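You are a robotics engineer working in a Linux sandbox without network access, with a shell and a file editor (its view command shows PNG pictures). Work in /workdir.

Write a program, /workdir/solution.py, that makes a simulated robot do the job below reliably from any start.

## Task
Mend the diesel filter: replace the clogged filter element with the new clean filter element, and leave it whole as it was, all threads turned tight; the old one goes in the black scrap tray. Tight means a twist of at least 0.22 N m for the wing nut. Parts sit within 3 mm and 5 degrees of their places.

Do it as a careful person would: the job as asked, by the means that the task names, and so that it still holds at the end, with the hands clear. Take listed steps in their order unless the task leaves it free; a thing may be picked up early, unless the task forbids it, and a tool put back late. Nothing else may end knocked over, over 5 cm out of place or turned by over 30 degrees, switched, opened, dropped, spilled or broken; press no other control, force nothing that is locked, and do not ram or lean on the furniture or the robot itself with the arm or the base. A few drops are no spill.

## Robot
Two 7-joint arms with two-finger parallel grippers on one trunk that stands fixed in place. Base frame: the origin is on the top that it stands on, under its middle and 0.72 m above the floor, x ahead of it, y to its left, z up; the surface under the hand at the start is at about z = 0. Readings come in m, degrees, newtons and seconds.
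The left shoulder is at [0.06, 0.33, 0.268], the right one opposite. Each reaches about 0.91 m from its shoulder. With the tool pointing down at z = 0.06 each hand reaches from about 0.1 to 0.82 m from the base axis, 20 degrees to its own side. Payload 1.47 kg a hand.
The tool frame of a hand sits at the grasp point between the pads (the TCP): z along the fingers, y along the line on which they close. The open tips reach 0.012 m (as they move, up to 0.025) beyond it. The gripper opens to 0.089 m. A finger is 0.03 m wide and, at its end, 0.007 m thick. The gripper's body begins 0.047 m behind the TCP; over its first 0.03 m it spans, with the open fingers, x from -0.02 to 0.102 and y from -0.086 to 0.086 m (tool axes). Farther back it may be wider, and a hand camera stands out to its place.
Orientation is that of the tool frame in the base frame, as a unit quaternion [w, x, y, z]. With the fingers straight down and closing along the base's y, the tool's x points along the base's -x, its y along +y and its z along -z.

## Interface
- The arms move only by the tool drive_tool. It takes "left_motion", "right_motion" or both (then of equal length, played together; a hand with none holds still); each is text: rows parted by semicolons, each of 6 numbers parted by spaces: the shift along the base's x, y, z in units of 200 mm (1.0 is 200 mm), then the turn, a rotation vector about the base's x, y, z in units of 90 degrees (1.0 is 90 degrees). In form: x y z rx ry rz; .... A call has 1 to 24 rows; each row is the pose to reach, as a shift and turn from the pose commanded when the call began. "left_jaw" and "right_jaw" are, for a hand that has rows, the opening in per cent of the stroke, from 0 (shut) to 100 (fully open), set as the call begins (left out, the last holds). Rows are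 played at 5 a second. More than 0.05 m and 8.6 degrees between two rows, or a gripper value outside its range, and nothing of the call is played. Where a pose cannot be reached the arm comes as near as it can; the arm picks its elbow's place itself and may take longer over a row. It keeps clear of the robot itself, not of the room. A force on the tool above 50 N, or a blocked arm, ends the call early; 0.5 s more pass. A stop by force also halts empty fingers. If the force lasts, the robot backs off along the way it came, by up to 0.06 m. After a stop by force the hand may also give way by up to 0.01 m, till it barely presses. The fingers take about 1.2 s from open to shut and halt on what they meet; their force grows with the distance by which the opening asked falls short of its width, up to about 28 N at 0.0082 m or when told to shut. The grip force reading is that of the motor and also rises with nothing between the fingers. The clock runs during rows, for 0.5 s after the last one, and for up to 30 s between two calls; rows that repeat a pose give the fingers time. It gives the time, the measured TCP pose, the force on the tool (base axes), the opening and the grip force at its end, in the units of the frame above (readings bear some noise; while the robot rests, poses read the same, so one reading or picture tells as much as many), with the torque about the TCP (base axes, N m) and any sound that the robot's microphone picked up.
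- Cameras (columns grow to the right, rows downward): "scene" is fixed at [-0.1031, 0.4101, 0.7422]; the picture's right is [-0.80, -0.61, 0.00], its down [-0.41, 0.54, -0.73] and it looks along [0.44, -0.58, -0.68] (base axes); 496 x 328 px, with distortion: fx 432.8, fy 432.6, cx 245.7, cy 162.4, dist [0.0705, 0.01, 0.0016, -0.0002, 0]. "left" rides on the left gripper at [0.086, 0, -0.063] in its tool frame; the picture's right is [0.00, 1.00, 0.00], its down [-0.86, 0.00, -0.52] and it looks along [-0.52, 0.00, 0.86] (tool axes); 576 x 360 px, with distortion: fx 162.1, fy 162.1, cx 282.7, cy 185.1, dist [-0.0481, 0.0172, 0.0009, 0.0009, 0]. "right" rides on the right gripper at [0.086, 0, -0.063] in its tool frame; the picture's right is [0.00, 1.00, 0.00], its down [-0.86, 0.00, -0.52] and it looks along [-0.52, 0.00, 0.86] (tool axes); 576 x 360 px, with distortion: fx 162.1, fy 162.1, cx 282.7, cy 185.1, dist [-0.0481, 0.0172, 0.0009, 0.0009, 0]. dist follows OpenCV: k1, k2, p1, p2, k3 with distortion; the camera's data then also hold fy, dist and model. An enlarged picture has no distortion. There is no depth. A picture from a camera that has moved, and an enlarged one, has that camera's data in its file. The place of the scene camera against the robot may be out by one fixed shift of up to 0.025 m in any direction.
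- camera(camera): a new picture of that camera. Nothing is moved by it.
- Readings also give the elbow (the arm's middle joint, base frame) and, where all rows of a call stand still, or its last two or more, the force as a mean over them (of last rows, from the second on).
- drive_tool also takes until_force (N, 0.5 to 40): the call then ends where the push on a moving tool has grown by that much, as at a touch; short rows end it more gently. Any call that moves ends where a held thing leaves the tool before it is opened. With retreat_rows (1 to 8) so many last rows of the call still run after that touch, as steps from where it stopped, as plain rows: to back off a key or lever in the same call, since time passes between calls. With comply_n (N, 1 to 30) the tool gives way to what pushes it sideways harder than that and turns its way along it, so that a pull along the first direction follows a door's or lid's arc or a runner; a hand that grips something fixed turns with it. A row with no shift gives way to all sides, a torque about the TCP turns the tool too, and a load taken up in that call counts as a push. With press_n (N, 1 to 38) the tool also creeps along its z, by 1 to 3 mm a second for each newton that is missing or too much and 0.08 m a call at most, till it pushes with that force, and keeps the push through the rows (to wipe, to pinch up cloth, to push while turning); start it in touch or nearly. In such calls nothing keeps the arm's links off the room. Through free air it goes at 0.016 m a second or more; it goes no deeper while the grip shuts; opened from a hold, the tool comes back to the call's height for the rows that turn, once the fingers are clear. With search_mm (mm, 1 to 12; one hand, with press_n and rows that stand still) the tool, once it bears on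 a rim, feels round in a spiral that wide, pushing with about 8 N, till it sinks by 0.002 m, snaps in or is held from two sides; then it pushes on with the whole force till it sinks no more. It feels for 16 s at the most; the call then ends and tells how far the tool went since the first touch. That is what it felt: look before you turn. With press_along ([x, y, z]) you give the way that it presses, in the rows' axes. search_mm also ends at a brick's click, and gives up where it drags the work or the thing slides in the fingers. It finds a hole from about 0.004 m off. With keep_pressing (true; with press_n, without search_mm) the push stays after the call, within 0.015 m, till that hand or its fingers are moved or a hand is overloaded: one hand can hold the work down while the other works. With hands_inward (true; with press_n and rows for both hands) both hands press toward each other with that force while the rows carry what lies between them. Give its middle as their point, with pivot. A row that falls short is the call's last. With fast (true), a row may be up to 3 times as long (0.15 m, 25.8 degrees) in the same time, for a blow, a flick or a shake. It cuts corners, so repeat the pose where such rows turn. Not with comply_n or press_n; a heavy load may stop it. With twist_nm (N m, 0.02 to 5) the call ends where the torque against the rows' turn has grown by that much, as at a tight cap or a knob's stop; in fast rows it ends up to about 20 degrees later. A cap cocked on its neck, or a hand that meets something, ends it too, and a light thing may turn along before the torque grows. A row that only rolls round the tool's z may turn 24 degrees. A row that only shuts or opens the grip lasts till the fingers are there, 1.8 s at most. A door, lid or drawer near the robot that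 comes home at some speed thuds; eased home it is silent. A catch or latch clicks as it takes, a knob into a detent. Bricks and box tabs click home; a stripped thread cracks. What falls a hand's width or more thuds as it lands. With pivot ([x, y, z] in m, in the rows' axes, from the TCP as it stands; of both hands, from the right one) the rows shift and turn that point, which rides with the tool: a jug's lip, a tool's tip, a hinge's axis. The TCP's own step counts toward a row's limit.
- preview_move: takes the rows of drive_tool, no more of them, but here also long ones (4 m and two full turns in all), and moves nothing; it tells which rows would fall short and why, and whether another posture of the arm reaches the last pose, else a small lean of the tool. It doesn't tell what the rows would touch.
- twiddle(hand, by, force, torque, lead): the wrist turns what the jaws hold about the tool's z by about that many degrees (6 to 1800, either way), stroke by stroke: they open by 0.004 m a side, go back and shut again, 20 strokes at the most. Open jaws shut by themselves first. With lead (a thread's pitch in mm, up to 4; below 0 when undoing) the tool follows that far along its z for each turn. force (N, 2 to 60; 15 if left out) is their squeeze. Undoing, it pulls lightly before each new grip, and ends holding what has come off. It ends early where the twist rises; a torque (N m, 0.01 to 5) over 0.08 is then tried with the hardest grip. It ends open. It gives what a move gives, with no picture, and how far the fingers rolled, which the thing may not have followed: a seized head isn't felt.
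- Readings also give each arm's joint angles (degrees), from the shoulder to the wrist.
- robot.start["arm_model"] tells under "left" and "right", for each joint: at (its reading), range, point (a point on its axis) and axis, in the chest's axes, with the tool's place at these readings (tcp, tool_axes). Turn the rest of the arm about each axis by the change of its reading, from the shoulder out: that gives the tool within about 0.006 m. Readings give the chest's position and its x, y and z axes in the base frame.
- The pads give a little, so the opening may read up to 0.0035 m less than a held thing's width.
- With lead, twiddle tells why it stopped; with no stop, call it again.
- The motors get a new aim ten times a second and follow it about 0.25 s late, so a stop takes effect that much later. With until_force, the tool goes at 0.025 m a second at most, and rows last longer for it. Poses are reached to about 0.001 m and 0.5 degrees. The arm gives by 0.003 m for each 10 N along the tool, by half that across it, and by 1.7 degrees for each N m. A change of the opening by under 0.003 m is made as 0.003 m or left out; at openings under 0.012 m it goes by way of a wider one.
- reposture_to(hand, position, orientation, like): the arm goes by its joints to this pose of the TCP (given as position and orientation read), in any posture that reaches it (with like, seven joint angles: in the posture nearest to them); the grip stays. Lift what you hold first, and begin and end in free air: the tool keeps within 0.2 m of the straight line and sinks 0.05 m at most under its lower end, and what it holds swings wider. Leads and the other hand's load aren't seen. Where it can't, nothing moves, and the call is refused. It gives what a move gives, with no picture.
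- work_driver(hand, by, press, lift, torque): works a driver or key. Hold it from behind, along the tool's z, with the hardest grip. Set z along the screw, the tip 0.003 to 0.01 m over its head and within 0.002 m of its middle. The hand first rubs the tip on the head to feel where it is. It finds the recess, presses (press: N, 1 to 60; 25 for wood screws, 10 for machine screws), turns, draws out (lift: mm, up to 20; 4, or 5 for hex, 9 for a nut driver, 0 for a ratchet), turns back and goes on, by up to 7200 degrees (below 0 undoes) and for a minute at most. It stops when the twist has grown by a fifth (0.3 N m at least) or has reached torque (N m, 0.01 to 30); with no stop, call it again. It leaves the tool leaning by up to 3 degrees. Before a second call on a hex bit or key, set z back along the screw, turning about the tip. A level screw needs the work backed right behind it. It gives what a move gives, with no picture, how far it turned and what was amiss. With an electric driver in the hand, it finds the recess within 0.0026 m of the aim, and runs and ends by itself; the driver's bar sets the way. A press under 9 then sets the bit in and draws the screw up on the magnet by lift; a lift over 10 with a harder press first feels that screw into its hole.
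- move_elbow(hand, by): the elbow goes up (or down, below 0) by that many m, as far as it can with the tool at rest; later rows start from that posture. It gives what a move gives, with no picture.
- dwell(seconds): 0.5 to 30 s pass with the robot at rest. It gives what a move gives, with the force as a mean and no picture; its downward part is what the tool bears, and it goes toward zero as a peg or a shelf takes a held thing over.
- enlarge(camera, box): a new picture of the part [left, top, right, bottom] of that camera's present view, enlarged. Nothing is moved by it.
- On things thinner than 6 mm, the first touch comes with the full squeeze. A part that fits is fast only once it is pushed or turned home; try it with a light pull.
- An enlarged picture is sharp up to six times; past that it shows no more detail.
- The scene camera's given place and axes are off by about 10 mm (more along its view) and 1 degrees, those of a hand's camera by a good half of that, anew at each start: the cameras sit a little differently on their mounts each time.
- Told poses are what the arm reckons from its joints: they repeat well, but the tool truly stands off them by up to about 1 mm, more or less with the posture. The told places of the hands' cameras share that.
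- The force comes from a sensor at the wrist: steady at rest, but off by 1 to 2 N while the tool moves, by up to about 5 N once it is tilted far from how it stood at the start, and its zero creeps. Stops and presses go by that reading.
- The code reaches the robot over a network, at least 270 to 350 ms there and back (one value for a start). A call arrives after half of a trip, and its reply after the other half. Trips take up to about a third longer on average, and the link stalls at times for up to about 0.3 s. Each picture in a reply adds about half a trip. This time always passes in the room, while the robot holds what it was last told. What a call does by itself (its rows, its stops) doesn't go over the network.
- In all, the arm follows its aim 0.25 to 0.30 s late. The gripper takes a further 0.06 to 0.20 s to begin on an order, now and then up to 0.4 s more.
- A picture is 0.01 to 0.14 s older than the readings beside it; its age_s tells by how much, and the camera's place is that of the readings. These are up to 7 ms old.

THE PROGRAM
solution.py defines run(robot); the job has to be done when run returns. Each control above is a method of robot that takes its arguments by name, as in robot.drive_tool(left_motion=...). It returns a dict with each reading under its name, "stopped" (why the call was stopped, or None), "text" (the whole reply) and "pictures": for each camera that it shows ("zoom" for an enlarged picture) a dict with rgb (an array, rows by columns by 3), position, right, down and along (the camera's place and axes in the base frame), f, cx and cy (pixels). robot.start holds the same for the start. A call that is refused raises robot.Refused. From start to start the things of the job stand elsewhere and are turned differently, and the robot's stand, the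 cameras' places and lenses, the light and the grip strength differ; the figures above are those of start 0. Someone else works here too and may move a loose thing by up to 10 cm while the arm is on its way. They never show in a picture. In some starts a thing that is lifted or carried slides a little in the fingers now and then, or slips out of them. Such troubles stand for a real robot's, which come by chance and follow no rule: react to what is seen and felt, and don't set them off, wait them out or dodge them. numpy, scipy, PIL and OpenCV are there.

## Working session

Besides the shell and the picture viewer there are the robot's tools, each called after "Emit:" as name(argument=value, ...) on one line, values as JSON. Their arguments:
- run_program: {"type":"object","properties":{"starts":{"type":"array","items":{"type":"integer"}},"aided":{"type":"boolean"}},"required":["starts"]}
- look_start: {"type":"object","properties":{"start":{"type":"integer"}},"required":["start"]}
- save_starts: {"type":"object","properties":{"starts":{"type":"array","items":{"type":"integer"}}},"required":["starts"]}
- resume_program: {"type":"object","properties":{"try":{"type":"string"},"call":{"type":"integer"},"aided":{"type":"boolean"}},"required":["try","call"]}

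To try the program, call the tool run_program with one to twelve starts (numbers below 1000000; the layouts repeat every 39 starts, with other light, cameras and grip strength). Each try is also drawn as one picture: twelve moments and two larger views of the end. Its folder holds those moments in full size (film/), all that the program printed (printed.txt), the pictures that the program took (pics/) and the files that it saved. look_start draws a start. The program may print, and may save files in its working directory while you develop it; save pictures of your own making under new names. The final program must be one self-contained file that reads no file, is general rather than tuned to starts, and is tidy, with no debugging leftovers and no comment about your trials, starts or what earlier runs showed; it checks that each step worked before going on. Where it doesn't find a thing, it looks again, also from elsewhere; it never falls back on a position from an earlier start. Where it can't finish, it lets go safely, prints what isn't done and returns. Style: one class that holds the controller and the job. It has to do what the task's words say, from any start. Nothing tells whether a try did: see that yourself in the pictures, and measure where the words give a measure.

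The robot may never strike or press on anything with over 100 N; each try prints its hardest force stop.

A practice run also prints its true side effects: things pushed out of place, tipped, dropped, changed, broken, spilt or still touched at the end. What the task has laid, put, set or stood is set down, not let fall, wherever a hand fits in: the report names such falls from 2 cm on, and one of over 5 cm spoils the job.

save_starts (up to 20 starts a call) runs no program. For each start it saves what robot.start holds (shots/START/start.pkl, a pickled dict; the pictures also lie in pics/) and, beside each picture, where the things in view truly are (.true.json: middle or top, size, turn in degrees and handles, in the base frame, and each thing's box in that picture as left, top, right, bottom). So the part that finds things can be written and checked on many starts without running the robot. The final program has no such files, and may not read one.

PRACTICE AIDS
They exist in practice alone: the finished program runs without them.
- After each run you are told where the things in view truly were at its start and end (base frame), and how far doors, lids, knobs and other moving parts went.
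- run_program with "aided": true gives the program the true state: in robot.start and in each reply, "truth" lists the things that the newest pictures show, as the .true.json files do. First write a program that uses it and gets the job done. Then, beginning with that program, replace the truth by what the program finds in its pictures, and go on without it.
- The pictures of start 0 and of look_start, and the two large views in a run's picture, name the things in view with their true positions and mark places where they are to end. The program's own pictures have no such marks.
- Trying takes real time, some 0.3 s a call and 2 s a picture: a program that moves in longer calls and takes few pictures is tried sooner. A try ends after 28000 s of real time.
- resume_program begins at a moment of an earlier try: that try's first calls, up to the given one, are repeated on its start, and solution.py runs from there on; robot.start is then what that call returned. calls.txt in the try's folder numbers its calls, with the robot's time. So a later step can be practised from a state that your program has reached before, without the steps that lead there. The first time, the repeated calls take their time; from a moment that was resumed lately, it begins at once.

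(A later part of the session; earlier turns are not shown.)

```bash
cd /workdir && cat dev/t6.py dev/db.py dev/mont.py dev/last.sh dev/layouts.py dev/lib.py dev/e1.py; cat shots/0/pics/*scene.true.json 2>/dev/null | head -120; ls shots/0 shots/0/pics
```

```text
import sys,time,glob; sys.path.insert(0,'dev')
from sol import *
from db import load
np.set_printoptions(precision=2,suppress=True,linewidth=220)
def view_of(e,mount=np.zeros(6)): return make_view(e,e['pose'][0],e['pose'][1],e['gap'],mount)
NM={'filter':'filter bowl','tray':'black scrap tray','nut':'wing nut','lid':'filter lid','cup':'brass clamp cup','new':'clean filter element','old':'clogged filter element'}
FB=filter_body(['lid'])
for r in sorted(glob.glob('runs/013*'))[:9]:
    db=load(r); tr=db[5]['truth'] if len(db)>5 else db[-1]['truth']; out=r[-8:]
    for n in('filter','new','tray'):
        out+=' | '+n
        for e in db[:3]:
            v=view_of(e); P=patches(v,THINGS[n]); d=[np.linalg.norm(p[:2]-tr[NM[n]]['centre'][:2]) for m,p in P]
            ok=[i for i,x in enumerate(d) if x<0.04]
            out+=' %d/%d:%.0f'%(ok[0],len(P),d[ok[0]]*1000) if ok else ' -/%d'%len(P)
    print(out)
    out='      '
    for e in db:
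        k,_,n=e['tag'].partition(':')
        if k=='table':
            t=e['truth'][NM[n]]; v=view_of(e); f=locate(v,THINGS[n].body,resting_poses(THINGS[n],np.array(t['centre']),(0,)),0.02,(.02,.02,.01,0,0,6*(n=='nut')),(-.006,0,.006))
            out+=' %s %.2f c%.2f'%(n,f.score,colour_share(v,THINGS[n],f.place,f.axes))
    print(out)
import pickle,glob,cv2,numpy as np
def load(d):
    db=pickle.load(open(d+'/db.pkl','rb'))
    for e in db: e['rgb']=cv2.imdecode(e['img'],1); e['run']=d
    return db
import sys,cv2,numpy as np
def mont(files,out,cols=3,w=None,label=True):
    ims=[cv2.imread(f) if isinstance(f,str) else f for f in files]
    if w: ims=[cv2.resize(i,(w,int(i.shape[0]*w/i.shape[1])),interpolation=cv2.INTER_AREA if w<i.shape[1] else cv2.INTER_CUBIC) for i in ims]
    H=max(i.shape[0] for i in ims);W=max(i.shape[1] for i in ims)
    rows=(len(ims)+cols-1)//cols
    o=np.zeros((rows*H,cols*W,3),np.uint8)
    for k,i in enumerate(ims):
        y,x=k//cols*H,k%cols*W
        o[y:y+i.shape[0],x:x+i.shape[1]]=i
        if label and isinstance(files[k],str): cv2.putText(o,files[k].split('/')[-1][:-4]+' '+files[k].split('/')[1][-10:],(x+3,y+13),0,0.45,(0,255,255),1)
    cv2.imwrite(out,o)
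if __name__=='__main__':
    mont(sys.argv[4:],sys.argv[1],int(sys.argv[2]),int(sys.argv[3]) or None)
d=$(ls -d runs/* | tail -1); cut -c1-${1:-170} $d/log.txt | sed 's/stop=None \[\]//'; tail -1 $d/calls.txt
import json,pickle,numpy as np,cv2
for s in range(39):
    th={}
    for c in ('scene','left','right'):
        for t in json.load(open(f'shots/{s}/pics/000_{c}.true.json'))['things']:
            th[t['name']]=t
    st=pickle.load(open(f'shots/{s}/start.pkl','rb'))
    def f(n):
        t=th.get(n)
        return 'none' if t is None else '%.3f %.3f %.3f y%4d'%(*t['centre'],t['yaw'])
    print(s,'| bowl',f('filter bowl'),'| nut',f('wing nut')[-11:],'| new',f('clean filter element'),'| tray',f('black scrap tray'),'| leaf',f('leaflet'), [n for n in th if n not in ('filter bowl','wing nut','clean filter element','black scrap tray','leaflet','scrap','filter lid')])
for s in range(39):
    th={}
    for c in ('scene','left','right'):
        for t in json.load(open(f'shots/{s}/pics/000_{c}.true.json'))['things']:
            th[t['name']]=t
    st=pickle.load(open(f'shots/{s}/start.pkl','rb'))
    print(s,[th[n]['size'] for n in ('filter bowl','clean filter element','black scrap tray') if n in th], st['left_position'],st['right_position'],st['pictures']['scene']['position'],st['chest position'])
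ims=[cv2.imread(f'shots/{s}/pics/000_scene.png') for s in range(39)]
print(set(i.shape for i in ims))
for k in range(0,39,12):
    sub=[cv2.resize(i,(496,328)) for i in ims[k:k+12]]
    while len(sub)<12: sub.append(np.zeros_like(sub[0]))
    cv2.imwrite(f'dev/scenes{k}.png',np.vstack([np.hstack(sub[r*3:r*3+3]) for r in range(4)]))
import time, pickle
import numpy as np, cv2
from scipy.spatial.transform import Rotation as Rot
np.set_printoptions(precision=4, suppress=True, linewidth=200)
import builtins
_log=open('log.txt','w')
def print(*a): builtins.print(*a,file=_log,flush=True)
R0=np.diag([-1.,1,-1])
def down(yaw): return Rot.from_euler('z',yaw,degrees=True).as_matrix()@R0
class C:
    def __init__(s,robot):
        s.r=robot; s.now=dict(robot.start); s.truth={}
        s.take(robot.start,False)
        s.cmd={h:s.pose(h) for h in ('left','right')}
    def take(s,r,show=True):
        s.now.update(r)
        for t in r.get('truth') or []: s.truth[t['name']]=t
        return r
    def pose(s,h):
        q=s.now[h+'_orientation']
        return np.array(s.now[h+'_position']),Rot.from_quat([*q[1:],q[0]]).as_matrix()
    def yaw(s,h):
        R=s.pose(h)[1]; return np.degrees(np.arctan2(-R[1,0],-R[0,0]))
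    def show(s,h,tag=''):
        n=s.now
        print(f"{tag:6s} t={n['clock']:.0f} p={np.round(np.array(n[h+'_position'])*1000,1).tolist()} y={s.yaw(h):.1f} F={n[h+'_contact_force']} Tz={n[h+'_torque'][2]} gap={n[h+'_finger_gap']} g={n[h+'_grip_force']:.0f}".replace(', ',' '), (n['stopped'] or '')[:150], *[ (k,v) for k,v in s.last.items() if not k.startswith(('left','right','chest')) and k not in('text','pictures','truth','clock','stopped')])
    def rows(s,h,rows,jaw=None,tag='',**kw):
        txt='; '.join(' '.join('%.5f'%v for v in np.r_[np.array(r[:3])/0.2,np.array(r[3:])/90]) for r in rows)
        a={h+'_motion':txt}
        if jaw is not None: a[h+'_jaw']=jaw
        r=s.take(s.r.drive_tool(**a,**kw)); s.last=r
        p,R=s.cmd[h]
        if r['stopped'] or 'press_n' in kw or 'comply_n' in kw: s.cmd[h]=s.pose(h)
        else: s.cmd[h]=(p+rows[-1][:3],Rot.from_rotvec(rows[-1][3:],degrees=True).as_matrix()@R)
        if tag is not None: s.show(h,tag)
        return r
    def go(s,h,pos=None,R=None,jaw=None,step=0.04,hold=1,tag=None,**kw):
        while True:
            p,Rc=s.cmd[h]
            d=np.zeros(3) if pos is None else np.array(pos)-p
            w=np.zeros(3) if R is None else Rot.from_matrix(R@Rc.T).as_rotvec(degrees=True)
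            n=max(1,int(np.ceil(max(np.linalg.norm(d)/step,np.linalg.norm(w)/8))))
            rows=[np.r_[d,w]*(i+1)/n for i in range(n)]+[np.r_[d,w]]*hold
            r=s.rows(h,rows[:24],jaw,tag=tag,**kw)
            if r['stopped'] or len(rows)<=24: return r
    def roll(s,h,ang,dz=0,step=22,jaw=None,tag='roll',**kw):
        n=int(np.ceil(abs(ang)/step))
        return s.rows(h,[np.r_[0,0,dz,0,0,ang]*(i+1)/n for i in range(n)],jaw,tag=tag,**kw)
    def jaw(s,h,j,n=2,tag='jaw'): return s.rows(h,[np.zeros(6)]*n,j,tag=tag)
    def pic(s,cam):
        r=s.r.camera(camera=cam); s.take({k:v for k,v in r.items() if k=='truth'}); return r['pictures'][cam]
    def zoom(s,cam,box):
        r=s.r.enlarge(camera=cam,box=[int(b) for b in box]); s.take({k:v for k,v in r.items() if k=='truth'}); return r['pictures']['zoom']
    def zoom_at(s,h,P,k=4):
        p,R=s.pose(h); c=p+R@[0.086,0,-0.063]
        v=R.T@(np.array(P)-c); z=v@[-0.517,0,0.856]
        u=282.7+162.1*v[1]/z; w=185+162.1*(v@[-0.856,0,-0.517])/z
        W,H=576/k,360/k
        l=np.clip(u-W/2,0,576-W); t=np.clip(w-H/2,0,360-H)
        return s.zoom(h,[l,t,l+W,t+H])
    def tr(s,*names):
        for n,t in s.truth.items():
            if not names or any(k in n for k in names): print('   TRUE',n,t.get('centre'),t['yaw'],t.get('tilt'),t.get('foot_top_z'))
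SH={'right':np.array([0.06,-0.33]),'left':np.array([0.06,0.33])}
def canon(h,r,phi,z,w):
    x,y=r-0.076,z+0.2468-0.268; d=np.hypot(x,y); L1,L2=0.29767,0.35106
    e=np.degrees(np.arctan2(x,y)-np.arccos((L1*L1+d*d-L2*L2)/(2*L1*d)))
    f=np.degrees(np.arctan2(x-L1*np.sin(np.radians(e)),y-L1*np.cos(np.radians(e))))
    j2=e-10.16; j4=f+12.75-j2; s=1 if h=='right' else -1
    return [s*phi,j2,0,j4,0,180-j2-j4,s*w]
def run(robot):
    c=C(robot); c.last={}
    def rp(h,r,phi,z,w):
        P=np.r_[SH[h]+r*np.array([np.cos(np.radians(phi)),np.sin(np.radians(phi))]),z]; q=Rot.from_matrix(down(phi-180-w)).as_quat(); J=canon(h,r,phi,z,w); t0=c.now['clock']; t1=time.time()
        try:
            x=c.take(robot.reposture_to(hand=h,position=P.tolist(),orientation=[q[3],*q[:3]],like=[float(v) for v in J]))
            p,R=c.pose(h); c.cmd[h]=(p,R)
            print(h,r,phi,z,w,'dt %.1f real %.1f'%(x['clock']-t0,time.time()-t1),'err',np.round((p-P)*1000,1),np.round(Rot.from_matrix(R@down(phi-180-w).T).as_rotvec(degrees=True),2),'dj',np.round(np.array(x[h+'_joint angles'])-J,1),x['stopped'],[k for k in x if not k.startswith(('left','right','chest'))][:9])
            return x
        except robot.Refused as e: print(h,r,phi,z,w,'REFUSED',e)
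    x=rp('left',0.16,-30,0.62,0); print(x['text'])
    rp('left',0.12,-30,0.62,0); rp('left',0.10,-30,0.66,0); rp('left',0.12,100,0.62,0); c.pic('scene')
    rp('right',0.33,45,0.42,0); rp('right',0.5,60,0.42,60); rp('right',0.5,60,0.26,0); rp('right',0.5,62,0.26,0); rp('right',0.3,20,0.26,-150); rp('right',0.3,20,0.26,150); rp('right',0.3,0,0.26,0)
    for k in range(2):
        c.rows('right',[np.zeros(6)]*2,tag='still')
    rp('right',0.66,79,0.22,0);rp('right',0.676,79.2,0.2,90); rp('right',0.676,79.2,0.12,90); c.pic('scene'); rp('right',0.676,79.2,0.2,0); rp('right',0.676,79.2,0.12,0); rp('right',0.66,79,0.22,0)
    rp('right',0.45,88,0.26,0); rp('right',0.45,92,0.26,0); rp('right',0.45,98,0.26,0); rp('right',0.45,105,0.26,0); c.pic('scene')
    rp('right',0.33,45,0.42,0); rp('right',0.12,-20,0.62,0); rp('left',0.2,-30,0.5,0); rp('left',0.52,-75,0.26,0); rp('left',0.52,-86.7,0.26,0); rp('left',0.52,-86.7,0.12,0); c.pic('scene'); rp('left',0.52,-86.7,0.12,90); rp('left',0.52,-86.7,0.12,-90)
{"time_s": 0.0, "things": [{"name": "filter bowl", "centre": [0.197, 0.002, 0.076], "size": [0.176, 0.12, 0.152], "yaw": -107.0, "tilt": 0, "foot_top_z": [0.0, 0.152], "box": [201, 199, 304, 295]}, {"name": "clean filter element", "centre": [0.344, 0.205, 0.038], "size": [0.054, 0.054, 0.075], "yaw": 158.0, "tilt": 0, "foot_top_z": [0.0, 0.075], "box": [101, 246, 139, 295]}, {"name": "filter lid", "centre": [0.197, 0.002, 0.091], "size": [0.075, 0.075, 0.089], "yaw": -107.0, "tilt": 0, "foot_top_z": [0.046, 0.135], "box": [233, 201, 273, 252]}, {"name": "wing nut", "centre": [0.197, 0.002, 0.147], "size": [0.046, 0.018, 0.023], "yaw": -107.0, "tilt": 0, "foot_top_z": [0.135, 0.158], "box": [242, 193, 264, 210]}, {"name": "scrap", "top": [0.273, -0.27, 0.004], "size": [0.134, 0.124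], "yaw": -109.0}, {"name": "leaflet", "centre": [0.632, -0.092, 0.133], "size": [0.42, 0.193, 0.265], "yaw": -88.0, "tilt": 0, "foot_top_z": [0.0, 0.265], "box": [21, 4, 221, 206]}, {"name": "black scrap tray", "centre": [0.273, -0.27, 0.02], "size": [0.14, 0.13, 0.04], "yaw": -109.0, "tilt": 0, "foot_top_z": [0.0, 0.04], "box": [259, 127, 335, 188]}]}shots/0:
pics
start.pkl

shots/0/pics:
000_left.json
000_left.png
000_left.true.json
000_right.json
000_right.png
000_right.true.json
000_scene.json
000_scene.png
000_scene.true.json
```

View /workdir/start0/pics/000_scene.png

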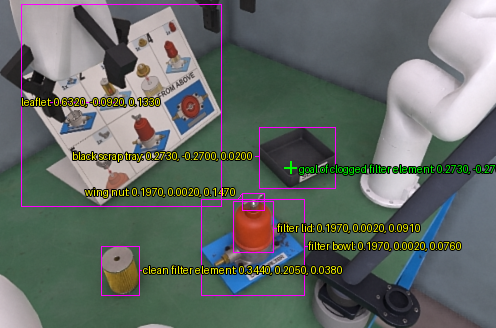

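```bash
cd /workdir && python3 dev/layouts.py | head -80 | cut -c1-210; cat runs/013_start3/log.txt | cut -c1-200 | head -80
```

```text
0 | bowl 0.197 0.002 0.076 y-107 | nut 0.147 y-107 | new 0.344 0.205 0.038 y 158 | tray 0.273 -0.270 0.020 y-109 | leaf 0.632 -0.092 0.133 y -88 []
1 | bowl 0.332 -0.250 0.076 y -54 | nut 0.147 y -54 | new 0.052 -0.139 0.038 y  26 | tray 0.483 -0.424 0.020 y -29 | leaf 0.511 -0.021 0.133 y -29 []
2 | bowl 0.135 -0.161 0.076 y-150 | nut 0.147 y-150 | new 0.088 0.077 0.038 y-137 | tray 0.258 -0.456 0.020 y -94 | leaf 0.512 -0.275 0.133 y-104 []
3 | bowl 0.196 -0.031 0.076 y-140 | nut 0.147 y-140 | new 0.286 0.177 0.038 y -66 | tray 0.249 -0.294 0.020 y -85 | leaf 0.623 -0.004 0.133 y -75 []
4 | bowl 0.162 0.014 0.076 y-106 | nut 0.147 y-106 | new 0.347 0.088 0.038 y -55 | tray 0.369 -0.241 0.020 y -99 | leaf 0.630 0.038 0.133 y-106 []
5 | bowl 0.196 -0.139 0.076 y -92 | nut 0.147 y -92 | new 0.215 0.030 0.038 y -29 | tray 0.319 -0.341 0.020 y -60 | leaf 0.586 -0.134 0.133 y -76 []
6 | bowl 0.240 -0.246 0.076 y-132 | nut 0.147 y-132 | new 0.176 -0.020 0.038 y -93 | tray 0.265 -0.462 0.020 y -88 | leaf 0.559 -0.102 0.133 y-108 []
7 | bowl 0.236 -0.167 0.076 y  -5 | nut 0.147 y  -5 | new 0.196 0.006 0.038 y  75 | tray 0.325 -0.495 0.020 y-119 | leaf 0.583 -0.311 0.133 y-106 []
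8 | bowl 0.195 0.075 0.076 y -64 | nut 0.147 y -64 | new 0.370 0.116 0.038 y 147 | tray 0.222 -0.180 0.020 y -60 | leaf 0.588 0.024 0.133 y-109 []
9 | bowl 0.177 0.005 0.076 y -70 | nut 0.147 y -70 | new 0.095 0.185 0.038 y -51 | tray none | leaf 0.486 0.144 0.133 y -80 []
10 | bowl 0.178 -0.041 0.076 y -82 | nut 0.147 y -82 | new 0.267 0.150 0.038 y-166 | tray 0.230 -0.233 0.020 y -80 | leaf 0.551 -0.128 0.133 y -93 []
11 | bowl 0.212 -0.012 0.076 y -74 | nut 0.147 y -74 | new 0.161 0.148 0.038 y -39 | tray 0.241 -0.246 0.020 y -59 | leaf 0.555 -0.101 0.133 y -89 []
12 | bowl 0.165 -0.179 0.076 y -35 | nut 0.147 y -35 | new 0.102 -0.019 0.038 y 140 | tray 0.329 -0.362 0.020 y -85 | leaf 0.500 -0.053 0.133 y -48 []
13 | bowl 0.229 -0.253 0.076 y -61 | nut 0.147 y -61 | new 0.347 -0.135 0.038 y -58 | tray 0.467 -0.313 0.020 y -54 | leaf 0.532 -0.014 0.133 y -25 []
14 | bowl 0.277 0.112 0.076 y-146 | nut 0.147 y-146 | new 0.187 0.334 0.038 y -49 | tray none | leaf 0.551 -0.018 0.133 y -77 []
15 | bowl 0.171 -0.006 0.076 y-134 | nut 0.147 y-134 | new 0.335 0.150 0.038 y   2 | tray 0.254 -0.297 0.020 y -94 | leaf 0.571 0.079 0.133 y -96 []
16 | bowl 0.291 -0.255 0.076 y-135 | nut 0.147 y-135 | new 0.221 -0.080 0.038 y-107 | tray 0.236 -0.474 0.020 y -81 | leaf 0.629 -0.318 0.133 y -95 []
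17 | bowl 0.148 -0.150 0.076 y-116 | nut 0.147 y-116 | new 0.302 -0.233 0.038 y  44 | tray 0.278 -0.417 0.020 y-102 | leaf 0.612 -0.118 0.133 y -81 []
18 | bowl 0.203 0.105 0.076 y-126 | nut 0.147 y-126 | new 0.224 0.304 0.038 y -35 | tray 0.174 -0.114 0.020 y -97 | leaf 0.523 -0.075 0.133 y-108 []
19 | bowl 0.252 -0.278 0.076 y -44 | nut 0.147 y -44 | new 0.269 -0.060 0.038 y-133 | tray 0.448 -0.471 0.020 y -53 | leaf 0.563 -0.041 0.133 y -65 []
20 | bowl 0.283 -0.200 0.076 y -58 | nut 0.147 y -58 | new 0.167 0.046 0.038 y-154 | tray 0.234 -0.411 0.020 y-104 | leaf 0.582 -0.097 0.133 y -76 []
21 | bowl 0.181 -0.020 0.076 y -89 | nut 0.147 y -89 | new 0.199 0.153 0.038 y 100 | tray 0.252 -0.232 0.020 y-118 | leaf 0.517 -0.095 0.133 y -73 []
22 | bowl 0.162 -0.008 0.076 y -84 | nut 0.147 y -84 | new 0.138 0.195 0.038 y 124 | tray 0.198 -0.220 0.020 y -74 | leaf 0.520 -0.039 0.133 y-111 []
23 | bowl 0.327 -0.162 0.076 y -43 | nut 0.147 y -43 | new 0.209 -0.241 0.038 y  20 | tray 0.377 -0.480 0.020 y -17 | leaf 0.514 0.013 0.133 y -34 []
24 | bowl 0.219 0.043 0.076 y-167 | nut 0.147 y-167 | new 0.219 0.327 0.038 y-176 | tray 0.164 -0.153 0.020 y-112 | leaf 0.496 0.110 0.133 y -72 []
25 | bowl 0.224 -0.175 0.076 y -45 | nut 0.147 y -45 | new 0.147 0.006 0.038 y 156 | tray 0.235 -0.391 0.020 y-109 | leaf none []
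26 | bowl 0.170 0.161 0.076 y -66 | nut 0.147 y -66 | new 0.404 0.101 0.038 y -62 | tray 0.170 -0.063 0.020 y -94 | leaf 0.657 0.098 0.133 y -93 []
27 | bowl 0.222 0.057 0.076 y-105 | nut 0.147 y-105 | new 0.215 0.264 0.038 y  47 | tray none | leaf 0.502 0.131 0.133 y -89 []
28 | bowl 0.364 -0.197 0.076 y -96 | nut 0.147 y -96 | new 0.095 -0.048 0.038 y 116 | tray 0.297 -0.403 0.020 y -45 | leaf 0.572 -0.046 0.133 y -35 []
29 | bowl 0.221 0.056 0.076 y-108 | nut 0.147 y-108 | new 0.406 0.138 0.038 y  87 | tray none | leaf 0.692 -0.115 0.133 y -89 []
30 | bowl 0.206 0.011 0.076 y -63 | nut 0.147 y -63 | new 0.045 0.125 0.038 y  -1 | tray 0.254 -0.271 0.020 y -99 | leaf 0.513 -0.068 0.133 y -75 []
31 | bowl 0.192 -0.072 0.076 y -46 | nut 0.147 y -46 | new 0.110 0.129 0.038 y  69 | tray 0.257 -0.304 0.020 y -52 | leaf 0.527 -0.154 0.133 y-106 []
32 | bowl 0.196 0.085 0.076 y-117 | nut 0.147 y-117 | new 0.290 0.338 0.038 y-174 | tray none | leaf 0.590 -0.094 0.133 y -99 []
33 | bowl 0.187 0.046 0.076 y -85 | nut 0.147 y -85 | new 0.202 0.232 0.038 y 149 | tray 0.196 -0.168 0.020 y -50 | leaf 0.510 -0.089 0.133 y -84 []
34 | bowl 0.328 -0.187 0.076 y -22 | nut 0.147 y -22 | new 0.258 0.038 0.038 y -70 | tray 0.433 -0.387 0.020 y -63 | leaf 0.539 -0.065 0.133 y -50 []
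35 | bowl 0.234 0.049 0.076 y-164 | nut 0.147 y-164 | new 0.256 0.238 0.038 y -69 | tray 0.198 -0.203 0.020 y -70 | leaf 0.568 -0.045 0.133 y-107 []
36 | bowl 0.260 -0.084 0.076 y  14 | nut 0.147 y  14 | new 0.171 0.045 0.038 y 155 | tray 0.369 -0.273 0.020 y -74 | leaf 0.563 0.142 0.133 y -45 []
37 | bowl 0.204 -0.149 0.076 y -77 | nut 0.147 y -77 | new 0.191 0.049 0.038 y  26 | tray 0.224 -0.369 0.020 y -92 | leaf 0.529 -0.156 0.133 y -91 []
38 | bowl 0.178 -0.032 0.076 y-115 | nut 0.147 y-115 | new 0.194 0.156 0.038 y -51 | tray 0.245 -0.286 0.020 y-118 | leaf 0.505 -0.030 0.133 y -87 []
0 [[0.176, 0.12, 0.152], [0.054, 0.054, 0.075], [0.14, 0.13, 0.04]] [0.3557, 0.1638, 0.398] [0.3644, -0.1436, 0.3962] [-0.1031  0.4101  0.7422] [0.0001, -0.0001, 0.268]
1 [[0.176, 0.12, 0.152], [0.054, 0.054, 0.075], [0.14, 0.13, 0.04]] [0.3145, -0.0629, 0.4066] [0.3603, -0.5296, 0.3317] [-0.4809 -0.2754  0.4312] [0.0001, 0.0, 0.2681]
2 [[0.176, 0.12, 0.152], [0.054, 0.054, 0.075], [0.14, 0.13, 0.04]] [0.3152, -0.0561, 0.3993] [0.3517, -0.5353, 0.3961] [-0.3993 -0.6547  0.6966] [-0.0, -0.0, 0.2678]
3 [[0.176, 0.12, 0.152], [0.054, 0.054, 0.075], [0.14, 0.13, 0.04]] [0.3176, 0.04, 0.389] [0.3379, -0.1982, 0.3832] [-0.2799  0.2204  0.6963] [0.0001, 0.0, 0.268]
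4 [[0.176, 0.12, 0.152], [0.054, 0.054, 0.075], [0.14, 0.13, 0.04]] [0.3678, 0.1346, 0.358] [0.3414, -0.1916, 0.3816] [-0.2309 -0.425   0.7979] [0.0, -0.0, 0.268]
5 [[0.176, 0.12, 0.152], [0.054, 0.054, 0.075], [0.14, 0.13, 0.04]] [0.3923, -0.0029, 0.3941] [0.4316, -0.4913, 0.413] [-0.1439  0.1853  0.7948] [0.0, 0.0, 0.2679]
6 [[0.176, 0.12, 0.152], [0.054, 0.054, 0.075], [0.14, 0.13, 0.04]] [0.3911, -0.0184, 0.3812] [0.4029, -0.4673, 0.3794] [0.2411 0.4622 0.6877] [0.0001, 0.0001, 0.2679]
7 [[0.176, 0.12, 0.152], [0.054, 0.054, 0.075], [0.14, 0.13, 0.04]] [0.4623, -0.0205, 0.3116] [0.3659, -0.3867, 0.4019] [0.016  0.3271 0.7837] [-0.0, -0.0, 0.2678]
8 [[0.176, 0.12, 0.152], [0.054, 0.054, 0.075], [0.14, 0.13, 0.04]] [0.3798, 0.2663, 0.3259] [0.3171, -0.0473, 0.3886] [-0.1709 -0.2511  0.8223] [0.0, 0.0001, 0.2679]
9 [[0.176, 0.12, 0.152], [0.054, 0.054, 0.075]] [0.3681, 0.1334, 0.4014] [0.5497, -0.3301, 0.3573] [-1.1405  1.0407  1.4983] [-0.0001, -0.0001, 0.2679]
10 [[0.176, 0.12, 0.152], [0.054, 0.054, 0.075], [0.14, 0.13, 0.04]] [0.3186, 0.0346, 0.4067] [0.367, -0.2813, 0.38] [-0.1699 -0.4925  0.7387] [-0.0, -0.0001, 0.2678]
11 [[0.176, 0.12, 0.152], [0.054, 0.054, 0.075], [0.14, 0.13, 0.04]] [0.3838, 0.0787, 0.3907] [0.3407, -0.1937, 0.3389] [ 0.0476 -0.0681  0.9552] [-0.0, 0.0, 0.268]
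12 [[0.176, 0.12, 0.152], [0.054, 0.054, 0.075], [0.14, 0.13, 0.04]] [0.3194, -0.026, 0.4141] [0.3825, -0.5443, 0.3237] [-0.3691 -0.0381  0.5837] [-0.0001, 0.0001, 0.2681]
13 [[0.176, 0.12, 0.152], [0.054, 0.054, 0.075], [0.14, 0.13, 0.04]] [0.4631, -0.0021, 0.3435] [0.3793, -0.4407, 0.3384] [ 0.2828 -0.4094  0.931 ] [-0.0, -0.0, 0.268]
14 [[0.176, 0.12, 0.152], [0.054, 0.054, 0.075]] [0.3557, 0.4196, 0.3355] [0.4626, 0.0172, 0.3284] [ 0.0506 -0.0605  1.0087] [0.0001, 0.0, 0.2681]
15 [[0.176, 0.12, 0.152], [0.054, 0.054, 0.075], [0.14, 0.13, 0.04]] [0.3685, 0.1331, 0.3369] [0.3375, -0.1997, 0.3809] [ 0.0141 -0.0118  1.0198] [-0.0001, -0.0, 0.2679]
16 [[0.176, 0.12, 0.152], [0.054, 0.054, 0.075], [0.14, 0.13, 0.04]] [0.317, -0.0478, 0.4089] [0.394, -0.4379, 0.3617] [-0.1708  0.2197  0.6185] [-0.0002, -0.0, 0.2679]
17 [[0.176, 0.12, 0.152], [0.054, 0.054, 0.075], [0.14, 0.13, 0.04]] [0.3885, -0.0483, 0.3129] [0.4084, -0.4291, 0.31] [-0.2986  0.2185  0.6058] [0.0, -0.0001, 0.2682]
18 [[0.176, 0.12, 0.152], [0.054, 0.054, 0.075], [0.14, 0.13, 0.04]] [0.3913, 0.4326, 0.4027] [0.3914, 0.0213, 0.3781] [-0.2244 -0.113   0.8656] [0.0002, -0.0, 0.2678]
19 [[0.176, 0.12, 0.152], [0.054, 0.054, 0.075], [0.14, 0.13, 0.04]] [0.3173, -0.0455, 0.391] [0.4042, -0.4474, 0.3752] [ 0.2234 -0.855   0.7259] [0.0001, 0.0, 0.2679]
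20 [[0.176, 0.12, 0.152], [0.054, 0.054, 0.075], [0.14, 0.13, 0.04]] [0.3852, -0.0678, 0.3442] [0.3504, -0.5127, 0.3249] [-0.2002  0.1975  0.6944] [-0.0001, 0.0001, 0.268]
21 [[0.176, 0.12, 0.152], [0.054, 0.054, 0.075], [0.14, 0.13, 0.04]] [0.3719, 0.1229, 0.3635] [0.3369, -0.1996, 0.346] [-0.5276  0.4179  0.8812] [0.0001, 0.0003, 0.2681]
22 [[0.176, 0.12, 0.152], [0.054, 0.054, 0.075], [0.14, 0.13, 0.04]] [0.3683, 0.1363, 0.3275] [0.414, -0.2069, 0.3171] [-0.3684 -0.4114  1.1422] [-0.0001, 0.0, 0.268]
23 [[0.176, 0.12, 0.152], [0.054, 0.054, 0.075], [0.14, 0.13, 0.04]] [0.3171, -0.0457, 0.4089] [0.3838, -0.4083, 0.3938] [ 0.133  -0.5136  1.3189] [0.0001, 0.0001, 0.2679]
24 [[0.176, 0.12, 0.152], [0.054, 0.054, 0.075], [0.14, 0.13, 0.04]] [0.3326, 0.2071, 0.4055] [0.3175, -0.0435, 0.3743] [-0.0142 -0.1567  0.9493] [0.0, -0.0002, 0.2679]
25 [[0.176, 0.12, 0.152], [0.054, 0.054, 0.075], [0.14, 0.13, 0.04]] [0.317, -0.0453, 0.3928] [0.3406, -0.4207, 0.3882] [ 0.1361 -0.209   1.0552] [0.0001, 0.0002, 0.268]
26 [[0.176, 0.12, 0.152], [0.054, 0.054, 0.075], [0.14, 0.13, 0.04]] [0.3571, 0.5321, 0.3368] [0.3916, 0.0006, 0.387] [0.     0.0096 0.9694] [-0.0, 0.0, 0.2679]
27 [[0.176, 0.12, 0.152], [0.054, 0.054, 0.075]] [0.3447, 0.3083, 0.4096] [0.5495, -0.3303, 0.3572] [-0.0842 -0.1688  1.095 ] [0.0001, 0.0001, 0.2681]
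28 [[0.176, 0.12, 0.152], [0.054, 0.054, 0.075], [0.14, 0.13, 0.04]] [0.391, -0.0237, 0.3737] [0.3913, -0.4415, 0.3125] [-0.9081 -0.3728  0.5376] [0.0, -0.0, 0.268]
29 [[0.176, 0.12, 0.152], [0.054, 0.054, 0.075]] [0.3274, 0.2133, 0.3685] [0.5105, -0.0864, 0.3343] [0.024 0.099 0.969] [-0.0, -0.0, 0.2679]
30 [[0.176, 0.12, 0.152], [0.054, 0.054, 0.075], [0.14, 0.13, 0.04]] [0.3738, 0.117, 0.3609] [0.3585, -0.1562, 0.3602] [-0.1485  0.3153  0.8053] [-0.0, -0.0002, 0.2678]
31 [[0.176, 0.12, 0.152], [0.054, 0.054, 0.075], [0.14, 0.13, 0.04]] [0.4619, -0.0261, 0.3557] [0.4275, -0.4354, 0.3468] [0.2127 0.6307 0.5931] [-0.0001, -0.0, 0.2679]
32 [[0.176, 0.12, 0.152], [0.054, 0.054, 0.075]] [0.372, 0.4646, 0.3921] [0.4631, -0.0147, 0.3711] [-0.293  -0.2829  0.8035] [-0.0001, -0.0, 0.2681]
33 [[0.176, 0.12, 0.152], [0.054, 0.054, 0.075], [0.14, 0.13, 0.04]] [0.3339, 0.2051, 0.3946] [0.3781, -0.1017, 0.3138] [-0.0606  0.1717  0.9367] [0.0001, 0.0, 0.268]
34 [[0.176, 0.12, 0.152], [0.054, 0.054, 0.075], [0.14, 0.13, 0.04]] [0.384, -0.0762, 0.3377] [0.3236, -0.377, 0.3588] [-0.3679 -0.0572  1.0479] [0.0, 0.0001, 0.2681]
35 [[0.176, 0.12, 0.152], [0.054, 0.054, 0.075], [0.14, 0.13, 0.04]] [0.3705, 0.278, 0.3545] [0.3878, -0.0561, 0.3084] [0.192  0.6711 0.6221] [0.0002, -0.0001, 0.268]
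36 [[0.176, 0.12, 0.152], [0.054, 0.054, 0.075], [0.14, 0.13, 0.04]] [0.4624, -0.0146, 0.3379] [0.4154, -0.4211, 0.3441] [-0.657   0.0943  0.7202] [-0.0, -0.0001, 0.2679]
37 [[0.176, 0.12, 0.152], [0.054, 0.054, 0.075], [0.14, 0.13, 0.04]] [0.3158, -0.0541, 0.4019] [0.3869, -0.4448, 0.4077] [-0.1673  0.2445  0.7849] [0.0002, 0.0, 0.2681]
38 [[0.176, 0.12, 0.152], [0.054, 0.054, 0.075], [0.14, 0.13, 0.04]] [0.5279, 0.0848, 0.3485] [0.3263, -0.2172, 0.3933] [-0.1163  0.2815  0.8016] [0.0, 0.0001, 0.268]
{(328, 496, 3)}
[-48.9, -40.9, -57.1, 90.4, -35.8, 110.5, -64.1]
[9.9, -36.5, -5.8, 117.0, -3.3, 99.7, 5.0]
[27.6, 0.5, 34.5, 84.7, -0.5, 95.0, 61.9]
[21.6, -28.6, 13.0, 111.3, 6.4, 96.8, 33.9]
  KEY 29.9 right hand out of reach, approached as far as the arm can row 1
elbow [21.6, -28.5, 13.0, 111.2, 6.4, 96.8, 33.9]
  posture [48.2, -36.5, 26.7, 147.3, 16.5, 67.0, -2.0]
  posture [21.8, -34.2, 39.8, 145.6, 23.2, 63.9, 70.3]
  posture [40.4, -28.2, 22.9, 146.3, 12.7, 60.7, -11.0]
  posture [33.7, -30.1, 29.1, 146.3, 16.1, 61.4, 11.9]
un0      t=77 p=[195.7 -31.3 163.2] y=-25.0 F=[0.1 -0.3 0.4] Tz=0.04 gap=0.0168 j=[ 10. -94.] 
un4      t=108 p=[195.6 -31.3 164.6] y=-25.0 F=[0.2 -0.2 0.6] Tz=0.04 gap=0.0168 j=[  9. -93.] 
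un8      t=150 p=[195.8 -30.8 168.1] y=-25.0 F=[-2.1 -3.9 1.9] Tz=-0.01 gap=0.0168 j=[  9. -93.] 
free11   t=179 p=[196.0 -30.7 171.1] y=-24.6 F=[0.2 -0.5 -0.1] Tz=0.0 gap=0.0168 j=[  8. -93.] 
   inhand lifted nut [-0.6  0.5  0.5] 0 0.0168
   inhand down nut [-0.6  0.3  0. ] 0 0.0168
set nut  t=194 p=[340.3 40.0 27.6] y=-137.1 F=[0.2 -0.4 0.5] Tz=0.01 gap=0.0168 j=[12. 15.] stopped in row 10 (right hand): the force on the tool changed by as much as was asked; the commanded pose no
grip lid t=211 p=[195.3 -31.6 145.1] y=-114.7 F=[0.6 -0.1 0.3] Tz=0.0 gap=0.0295 j=[20. -7.] 
   inhand grip lid [ 0.7  0.2 -0.9] 0 0.0295
   inhand lifted lid [0.5 0.1 0. ] 0 0.0295
   inhand down lid [ 0.3  0.3 -0.6] 1 0.0295
set lid  t=226 p=[330.4 -120.2 99.3] y=-142.0 F=[0.0 -0.3 -2.1] Tz=0.01 gap=0.0295 j=[ 6. -2.] stopped in row 10 (right hand): the force on the tool changed by as much as was asked; the commanded pose
grip cup t=243 p=[196.0 -31.0 127.3] y=-114.7 F=[0.3 -0.3 0.3] Tz=0.0 gap=0.0237 j=[20. -7.] 
   inhand grip cup [ 0.  -0.  -0.7] 0 0.0237
   inhand lifted cup [-0.3  0.2 -0.5] 0 0.0237
  KEY 249.8 right hand out of reach, approached as far as the arm can row 5 (row 5: the arm would meet the other arm; short by 0.027 m and 5.0 degrees)
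SHORT    t=250 p=[152.9 96.6 202.9] y=-85.5 F=[0.1 -0.5 -0.7] Tz=0.0 gap=0.0237 j=[ 25. -19.] 
[0.14  0.12  0.203] -80.0805979875423 [52.1, -5.0, 24.9, 126.3, 2.8, 58.4, -18.9]
   inhand down cup [-0.8 -0.2 -1. ] 0 0.0237
set cup  t=257 p=[139.6 120.6 30.6] y=-85.5 F=[0.0 0.0 0.7] Tz=0.01 gap=0.0237 j=[23. -4.] stopped in row 10 (right hand): the force on the tool changed by as much as was asked; the commanded pose now
  KEY 262.0 right hand out of reach, approached as far as the arm can row 3 (row 3: the arm would meet the other arm; short by 0.004 m and 0.0 degrees)
SHORT    t=262 p=[139.7 119.8 154.1] y=-85.5 F=[0.2 -0.2 0.6] Tz=-0.01 gap=0.044 j=[ 28. -13.] 
[0.1403 0.1202 0.21  ] [52.3, 3.1, 28.0, 126.7, -2.3, 50.5, -12.7]
grip old t=275 p=[196.5 -31.1 107.3] y=-114.5 F=[-0.2 -0.3 0.5] Tz=0.01 gap=0.0536 j=[22. -7.] 
   inhand grip old [-0.2 -0.5 -0.7] 0 0.0536
   inhand lifted old [-0.5  0.4 -0.1] 0 0.0536
   inhand down old [-1.2  0.2  0.1] 0 0.0536
set old  t=291 p=[249.1 -294.2 89.2] y=-169.0 F=[-0.2 -0.3 0.8] Tz=-0.01 gap=0.0536 j=[-6.  4.] stopped in row 10 (right hand): the force on the tool changed by as much as was asked; the commanded pos
grip new t=313 p=[285.8 176.4 85.4] y=-114.1 F=[0.1 -0.3 0.6] Tz=0.0 gap=0.0528 j=[20.  8.] 
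   inhand grip new [ 0.2  0.2 -0.6] 0 0.0528
   inhand put new [ 1.   0.6 -0.2] 1 0.0528
on new   t=341 p=[196.0 -30.4 107.3] y=-114.7 F=[0.4 -0.3 0.5] Tz=0.01 gap=0.0524 j=[21. -6.] stopped in row 4 (right hand): the force on the tool changed by as much as was asked; the commanded pose n
   inhand on new [-0.7  0.1 -0.7] 1 0.0524
  KEY 347.2 right hand out of reach, approached as far as the arm can row 5 (row 5: the arm would meet the other arm; short by 0.028 m and 6.0 degrees)
SHORT    t=347 p=[152.9 96.1 209.7] y=-85.5 F=[0.3 -0.6 0.8] Tz=0.0 gap=0.0489 j=[ 26. -19.] 
[0.14 0.12 0.21] -80.08059798754232 [51.2, -5.5, 25.7, 125.5, 2.9, 59.8, -18.9]
grip cup t=359 p=[139.9 121.0 30.8] y=-85.9 F=[0.3 -0.5 0.6] Tz=0.0 gap=0.0237 j=[24. -4.] 
   inhand grip cup [-1.1 -0.  -0.2] 0 0.0237
  KEY 361.7 right hand out of reach, approached as far as the arm can row 5 (row 5: the arm would meet the other arm; short by 0.022 m and 0.0 degrees)
SHORT    t=362 p=[139.6 120.7 152.8] y=-85.9 F=[0.4 -0.2 -0.2] Tz=0.01 gap=0.0237 j=[ 29. -13.] 
[0.1399 0.121  0.203 ] [51.1, 3.3, 29.2, 126.6, -2.1, 50.3, -12.6]
   inhand put cup [-0.9 -0.5 -0.1] 1 0.0237
on cup   t=379 p=[196.5 -30.0 127.9] y=-114.5 F=[0.3 -0.5 0.9] Tz=0.01 gap=0.0237 j=[21. -7.] stopped in row 19 (right hand): the force on the tool changed by as much as was asked; the commanded pose 
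   inhand on cup [-1.2 -0.1 -0.1] 0 0.0237
grip lid t=398 p=[331.6 -120.7 99.4] y=-142.1 F=[0.4 -0.6 2.9] Tz=-0.03 gap=0.0295 j=[ 9. -3.] 
   inhand grip lid [ 0.2  0.6 -0.6] 0 0.0295
   inhand put lid [ 1.4  0.4 -0.5] 1 0.0295
on lid   t=422 p=[195.2 -31.3 145.4] y=-114.2 F=[0.4 -0.3 -1.7] Tz=0.01 gap=0.0295 j=[21. -9.] stopped in row 16 (right hand): the force on the tool changed by as much as was asked; the commanded pose
   inhand on lid [ 0.3 -0.  -0.6] 0 0.0295
grip nut t=442 p=[339.5 40.1 27.0] y=-158.9 F=[0.1 -0.2 0.5] Tz=0.01 gap=0.0181 j=[19. 41.] 
   inhand grip nut [ 0.5  0.2 -0.5] 0 0.0181
   inhand put nut [-0.3  0.1  0.1] 0 0.0181
blocked  t=458 p=[195.7 -30.7 177.3] y=-24.4 F=[0.3 -0.5 0.1] Tz=0.0 gap=0.0181 j=[ 15. -96.] stopped in row 8 (right hand): the force on the tool changed by as much as was asked; the commanded pose n
blocked  t=465 p=[197.3 -30.4 178.2] y=-24.4 F=[-0.2 -0.6 0.5] Tz=0.0 gap=0.0181 j=[ 15. -96.] stopped in row 5 (right hand): the force on the tool changed by as much as was asked; the commanded pose 
blocked  t=472 p=[195.2 -29.2 178.7] y=-24.5 F=[0.7 -1.0 0.8] Tz=0.0 gap=0.0181 j=[ 15. -96.] stopped in row 4 (right hand): the force on the tool changed by as much as was asked; the commanded pose n
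blocked  t=479 p=[195.7 -31.5 177.2] y=-24.5 F=[0.5 0.1 0.6] Tz=0.01 gap=0.0181 j=[ 15. -96.] stopped in row 7 (right hand): the force on the tool changed by as much as was asked; the commanded pose n
blocked  t=484 p=[196.4 -30.5 177.3] y=-24.5 F=[0.1 -0.5 0.5] Tz=0.01 gap=0.0181 j=[ 15. -96.] stopped in row 5 (right hand): the force on the tool changed by as much as was asked; the commanded pose 
blocked  t=491 p=[195.2 -30.6 178.0] y=-24.5 F=[0.3 -0.4 0.7] Tz=0.0 gap=0.0181 j=[ 15. -96.] stopped in row 4 (right hand): the force on the tool changed by as much as was asked; the commanded pose n
blocked  t=498 p=[196.6 -32.3 177.9] y=-24.5 F=[-0.5 0.1 0.6] Tz=0.01 gap=0.0181 j=[ 15. -97.] stopped in row 7 (right hand): the force on the tool changed by as much as was asked; the commanded pose 
blocked  t=505 p=[194.7 -29.7 178.8] y=-24.5 F=[0.2 -0.6 0.9] Tz=0.0 gap=0.0181 j=[ 15. -96.] stopped in row 5 (right hand): the force on the tool changed by as much as was asked; the commanded pose n
on nut   t=510 p=[194.9 -32.4 181.3] y=-24.5 F=[0.0 -0.3 0.3] Tz=0.01 gap=0.0181 j=[ 15. -96.] 
   inhand on nut [ 1.  -0.  -0.2] 1 0.0181
DONE
```

```bash
cd /workdir && for d in runs/01[123]*; do echo $d; grep -E "on nut|blocked|put nut|free|snug" $d/log.txt | cut -c1-130; done; ls runs/013_start3 runs/013_start3/film
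```

```text
runs/011_start2
runs/012_start14
free11   t=206 p=[277.0 111.9 171.2] y=-26.2 F=[0.5 0.2 -0.5] Tz=-0.02 gap=0.0168 j=[ 53. -81.] 
runs/012_start2
free11   t=208 p=[135.2 -160.9 170.5] y=-23.7 F=[-3.6 3.4 -0.5] Tz=0.01 gap=0.0167 j=[  2. -92.] 
   inhand put nut [-0.1 -0.3  0.3] 0 0.0181
blocked  t=486 p=[134.8 -160.3 174.7] y=-24.1 F=[0.2 -0.5 -0.1] Tz=0.02 gap=0.0181 j=[ -2. -88.] stopped in row 11 (right hand): t
blocked  t=492 p=[135.9 -160.8 177.7] y=-24.1 F=[-0.6 -0.1 0.0] Tz=0.01 gap=0.0181 j=[ -2. -88.] stopped in row 3 (right hand): th
blocked  t=499 p=[134.0 -159.9 178.2] y=-24.1 F=[0.8 -0.7 0.2] Tz=0.01 gap=0.0181 j=[ -1. -88.] stopped in row 6 (right hand): the
blocked  t=506 p=[134.8 -161.4 177.0] y=-24.1 F=[0.6 0.8 -0.8] Tz=0.01 gap=0.0181 j=[ -2. -88.] stopped in row 7 (right hand): the
blocked  t=513 p=[135.4 -160.1 177.7] y=-24.1 F=[0.2 -0.6 0.2] Tz=0.01 gap=0.0181 j=[ -2. -88.] stopped in row 5 (right hand): the
blocked  t=520 p=[134.0 -160.6 177.9] y=-24.1 F=[0.7 -0.2 0.3] Tz=0.02 gap=0.0181 j=[ -1. -88.] stopped in row 6 (right hand): the
on nut   t=528 p=[135.5 -161.0 169.8] y=-24.1 F=[-0.1 -0.2 0.3] Tz=0.02 gap=0.0181 j=[ -2. -88.] stopped in row 3 (right hand): th
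   inhand on nut [ 0.4 -0.1  0.3] 0 0.0181
snug12   t=676 p=[134.7 -160.7 161.9] y=-56.1 F=[0.2 -0.3 0.1] Tz=-0.31 gap=0.0173 j=[  4. -62.] stopped in row 7 (right hand): th
runs/013_start1
free11   t=175 p=[331.9 -249.8 171.0] y=-73.7 F=[0.6 -3.2 -1.0] Tz=0.01 gap=0.0168 j=[-13. -82.] 
   inhand put nut [-0.2  0.4  0.5] 0 0.018
on nut   t=468 p=[331.6 -249.9 169.6] y=-73.7 F=[0.7 -1.0 -0.2] Tz=0.01 gap=0.018 j=[-41. -63.] stopped in row 3 (right hand): the
   inhand on nut [-0.2  0.4  0.1] 0 0.018
runs/013_start13
free9    t=166 p=[229.0 -253.5 168.7] y=-65.0 F=[-0.9 -3.7 -0.7] Tz=-0.02 gap=0.0168 j=[-14. -78.] 
runs/013_start14
free11   t=175 p=[276.8 111.6 171.3] y=-26.4 F=[0.3 0.1 -0.4] Tz=0.0 gap=0.0168 j=[ 32. -85.] 
runs/013_start3
free11   t=179 p=[196.0 -30.7 171.1] y=-24.6 F=[0.2 -0.5 -0.1] Tz=0.0 gap=0.0168 j=[  8. -93.] 
   inhand put nut [-0.3  0.1  0.1] 0 0.0181
blocked  t=458 p=[195.7 -30.7 177.3] y=-24.4 F=[0.3 -0.5 0.1] Tz=0.0 gap=0.0181 j=[ 15. -96.] stopped in row 8 (right hand): the f
blocked  t=465 p=[197.3 -30.4 178.2] y=-24.4 F=[-0.2 -0.6 0.5] Tz=0.0 gap=0.0181 j=[ 15. -96.] stopped in row 5 (right hand): the 
blocked  t=472 p=[195.2 -29.2 178.7] y=-24.5 F=[0.7 -1.0 0.8] Tz=0.0 gap=0.0181 j=[ 15. -96.] stopped in row 4 (right hand): the f
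blocked  t=479 p=[195.7 -31.5 177.2] y=-24.5 F=[0.5 0.1 0.6] Tz=0.01 gap=0.0181 j=[ 15. -96.] stopped in row 7 (right hand): the f
blocked  t=484 p=[196.4 -30.5 177.3] y=-24.5 F=[0.1 -0.5 0.5] Tz=0.01 gap=0.0181 j=[ 15. -96.] stopped in row 5 (right hand): the 
blocked  t=491 p=[195.2 -30.6 178.0] y=-24.5 F=[0.3 -0.4 0.7] Tz=0.0 gap=0.0181 j=[ 15. -96.] stopped in row 4 (right hand): the f
blocked  t=498 p=[196.6 -32.3 177.9] y=-24.5 F=[-0.5 0.1 0.6] Tz=0.01 gap=0.0181 j=[ 15. -97.] stopped in row 7 (right hand): the 
blocked  t=505 p=[194.7 -29.7 178.8] y=-24.5 F=[0.2 -0.6 0.9] Tz=0.0 gap=0.0181 j=[ 15. -96.] stopped in row 5 (right hand): the f
on nut   t=510 p=[194.9 -32.4 181.3] y=-24.5 F=[0.0 -0.3 0.3] Tz=0.01 gap=0.0181 j=[ 15. -96.] 
   inhand on nut [ 1.  -0.  -0.2] 1 0.0181
runs/013_start30
free10   t=180 p=[205.6 11.3 169.8] y=-23.3 F=[0.2 0.6 0.0] Tz=0.01 gap=0.0169 j=[ 15. -94.] 
runs/013_start32
free11   t=170 p=[196.1 85.0 171.7] y=-18.6 F=[0.2 0.1 -0.2] Tz=0.01 gap=0.0169 j=[ 33. -91.] 
   inhand put nut [1.2 0.  0. ] 1 0.018
blocked  t=450 p=[196.4 85.1 177.4] y=-18.3 F=[-0.1 -0.2 -0.2] Tz=-0.01 gap=0.018 j=[ 39. -91.] stopped in row 8 (right hand): the
blocked  t=457 p=[197.2 85.0 178.2] y=-18.3 F=[0.0 0.0 0.4] Tz=-0.02 gap=0.018 j=[ 39. -92.] stopped in row 4 (right hand): the fo
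on nut   t=466 p=[196.4 84.8 169.7] y=-18.3 F=[-0.1 -0.5 0.3] Tz=-0.01 gap=0.018 j=[ 39. -92.] stopped in row 3 (right hand): the 
   inhand on nut [0.5 0.  0.2] 0 0.018
runs/013_start4
free11   t=166 p=[161.9 13.7 171.3] y=-16.6 F=[-0.4 -0.6 -0.2] Tz=-0.01 gap=0.0167 j=[ 15. -95.] 
   inhand put nut [-0.8  0.8 -0.9] 1 0.018
on nut   t=448 p=[161.3 13.2 168.9] y=-16.4 F=[0.1 0.2 0.4] Tz=0.0 gap=0.018 j=[ 14. -94.] stopped in row 3 (right hand): the forc
   inhand on nut [-0.4  0.9 -0.6] 0 0.018
runs/013_start5
free11   t=175 p=[196.1 -138.9 170.5] y=-34.9 F=[2.6 -2.4 -0.4] Tz=0.02 gap=0.0168 j=[ -2. -89.] 
blocked  t=370 p=[196.5 -139.8 180.0] y=-125.4 F=[-0.1 0.2 -0.4] Tz=0.01 gap=0.0228 j=[ 14. -12.] stopped in row 9 (right hand): t
blocked  t=373 p=[196.5 -139.7 179.8] y=-125.4 F=[-0.4 0.3 -0.2] Tz=0.02 gap=0.0228 j=[ 15. -11.] stopped in row 6 (right hand): t
blocked  t=380 p=[195.2 -138.9 180.3] y=-125.4 F=[0.3 0.1 0.3] Tz=0.01 gap=0.0228 j=[ 15. -11.] stopped in row 5 (right hand): the
   inhand put nut [-0.2  0.1  0.6] 0 0.0181
on nut   t=470 p=[196.2 -138.7 169.9] y=-35.6 F=[-0.3 0.2 0.7] Tz=0.01 gap=0.0181 j=[  4. -93.] stopped in row 4 (right hand): the
   inhand on nut [-0.  -0.3  0.4] 0 0.0181
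runs/013_start7
free11   t=191 p=[235.7 -167.3 171.9] y=-46.9 F=[-0.1 0.2 -0.1] Tz=0.0 gap=0.0168 j=[ -9. -84.] 
   inhand put nut [-0.2  0.2 -0.3] 0 0.0176
on nut   t=490 p=[235.6 -167.0 169.4] y=-47.0 F=[0.2 -0.1 0.7] Tz=-0.01 gap=0.0176 j=[ -8. -85.] stopped in row 3 (right hand): th
   inhand on nut [-0.4  0.3 -0.1] 0 0.0176
runs/013_start9
free11   t=178 p=[177.4 5.3 170.4] y=-19.3 F=[-0.3 -0.3 -0.1] Tz=0.0 gap=0.0168 j=[ -5. -88.] 
  STOP 286.8 stopped in row 7 (right hand): the arm was blocked (forearm on something outside); the commanded pose is now the meas
SHORT    t=287 p=[116.2 -108.0 257.1] y=-104.4 F=[0.6 0.3 -1.2] Tz=0.01 gap=0.0525 j=[ 2. -2.] stopped in row 7 (right hand): the 
  STOP 288.9 stopped in row 3 (right hand): the arm was blocked (forearm on something outside); the commanded pose is now the meas
  STOP 290.6 stopped in row 1 (right hand): the arm was blocked; the commanded pose is now the measured one
  STOP 292.8 stopped in row 3 (right hand): the arm was blocked (forearm on something outside); the commanded pose is now the meas
set old  t=293 p=[112.7 -107.4 238.0] y=-104.3 F=[0.4 0.3 -0.7] Tz=0.01 gap=0.0525 j=[ 2. -1.] stopped in row 3 (right hand): the 
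  STOP 296.8 stopped in row 3 (right hand): the arm was blocked (forearm on something outside); the commanded pose is now the meas
runs/013_start3:
calls.txt
db.pkl
film
film.png
log.txt
pics
printed.txt
solution.py

runs/013_start3/film:
00_0s.png
01_25s.png
02_49s.png
03_72s.png
04_99s.png
05_128s.png
06_172s.png
07_219s.png
08_271s.png
09_339s.png
10_422s.png
11_510s.png
```

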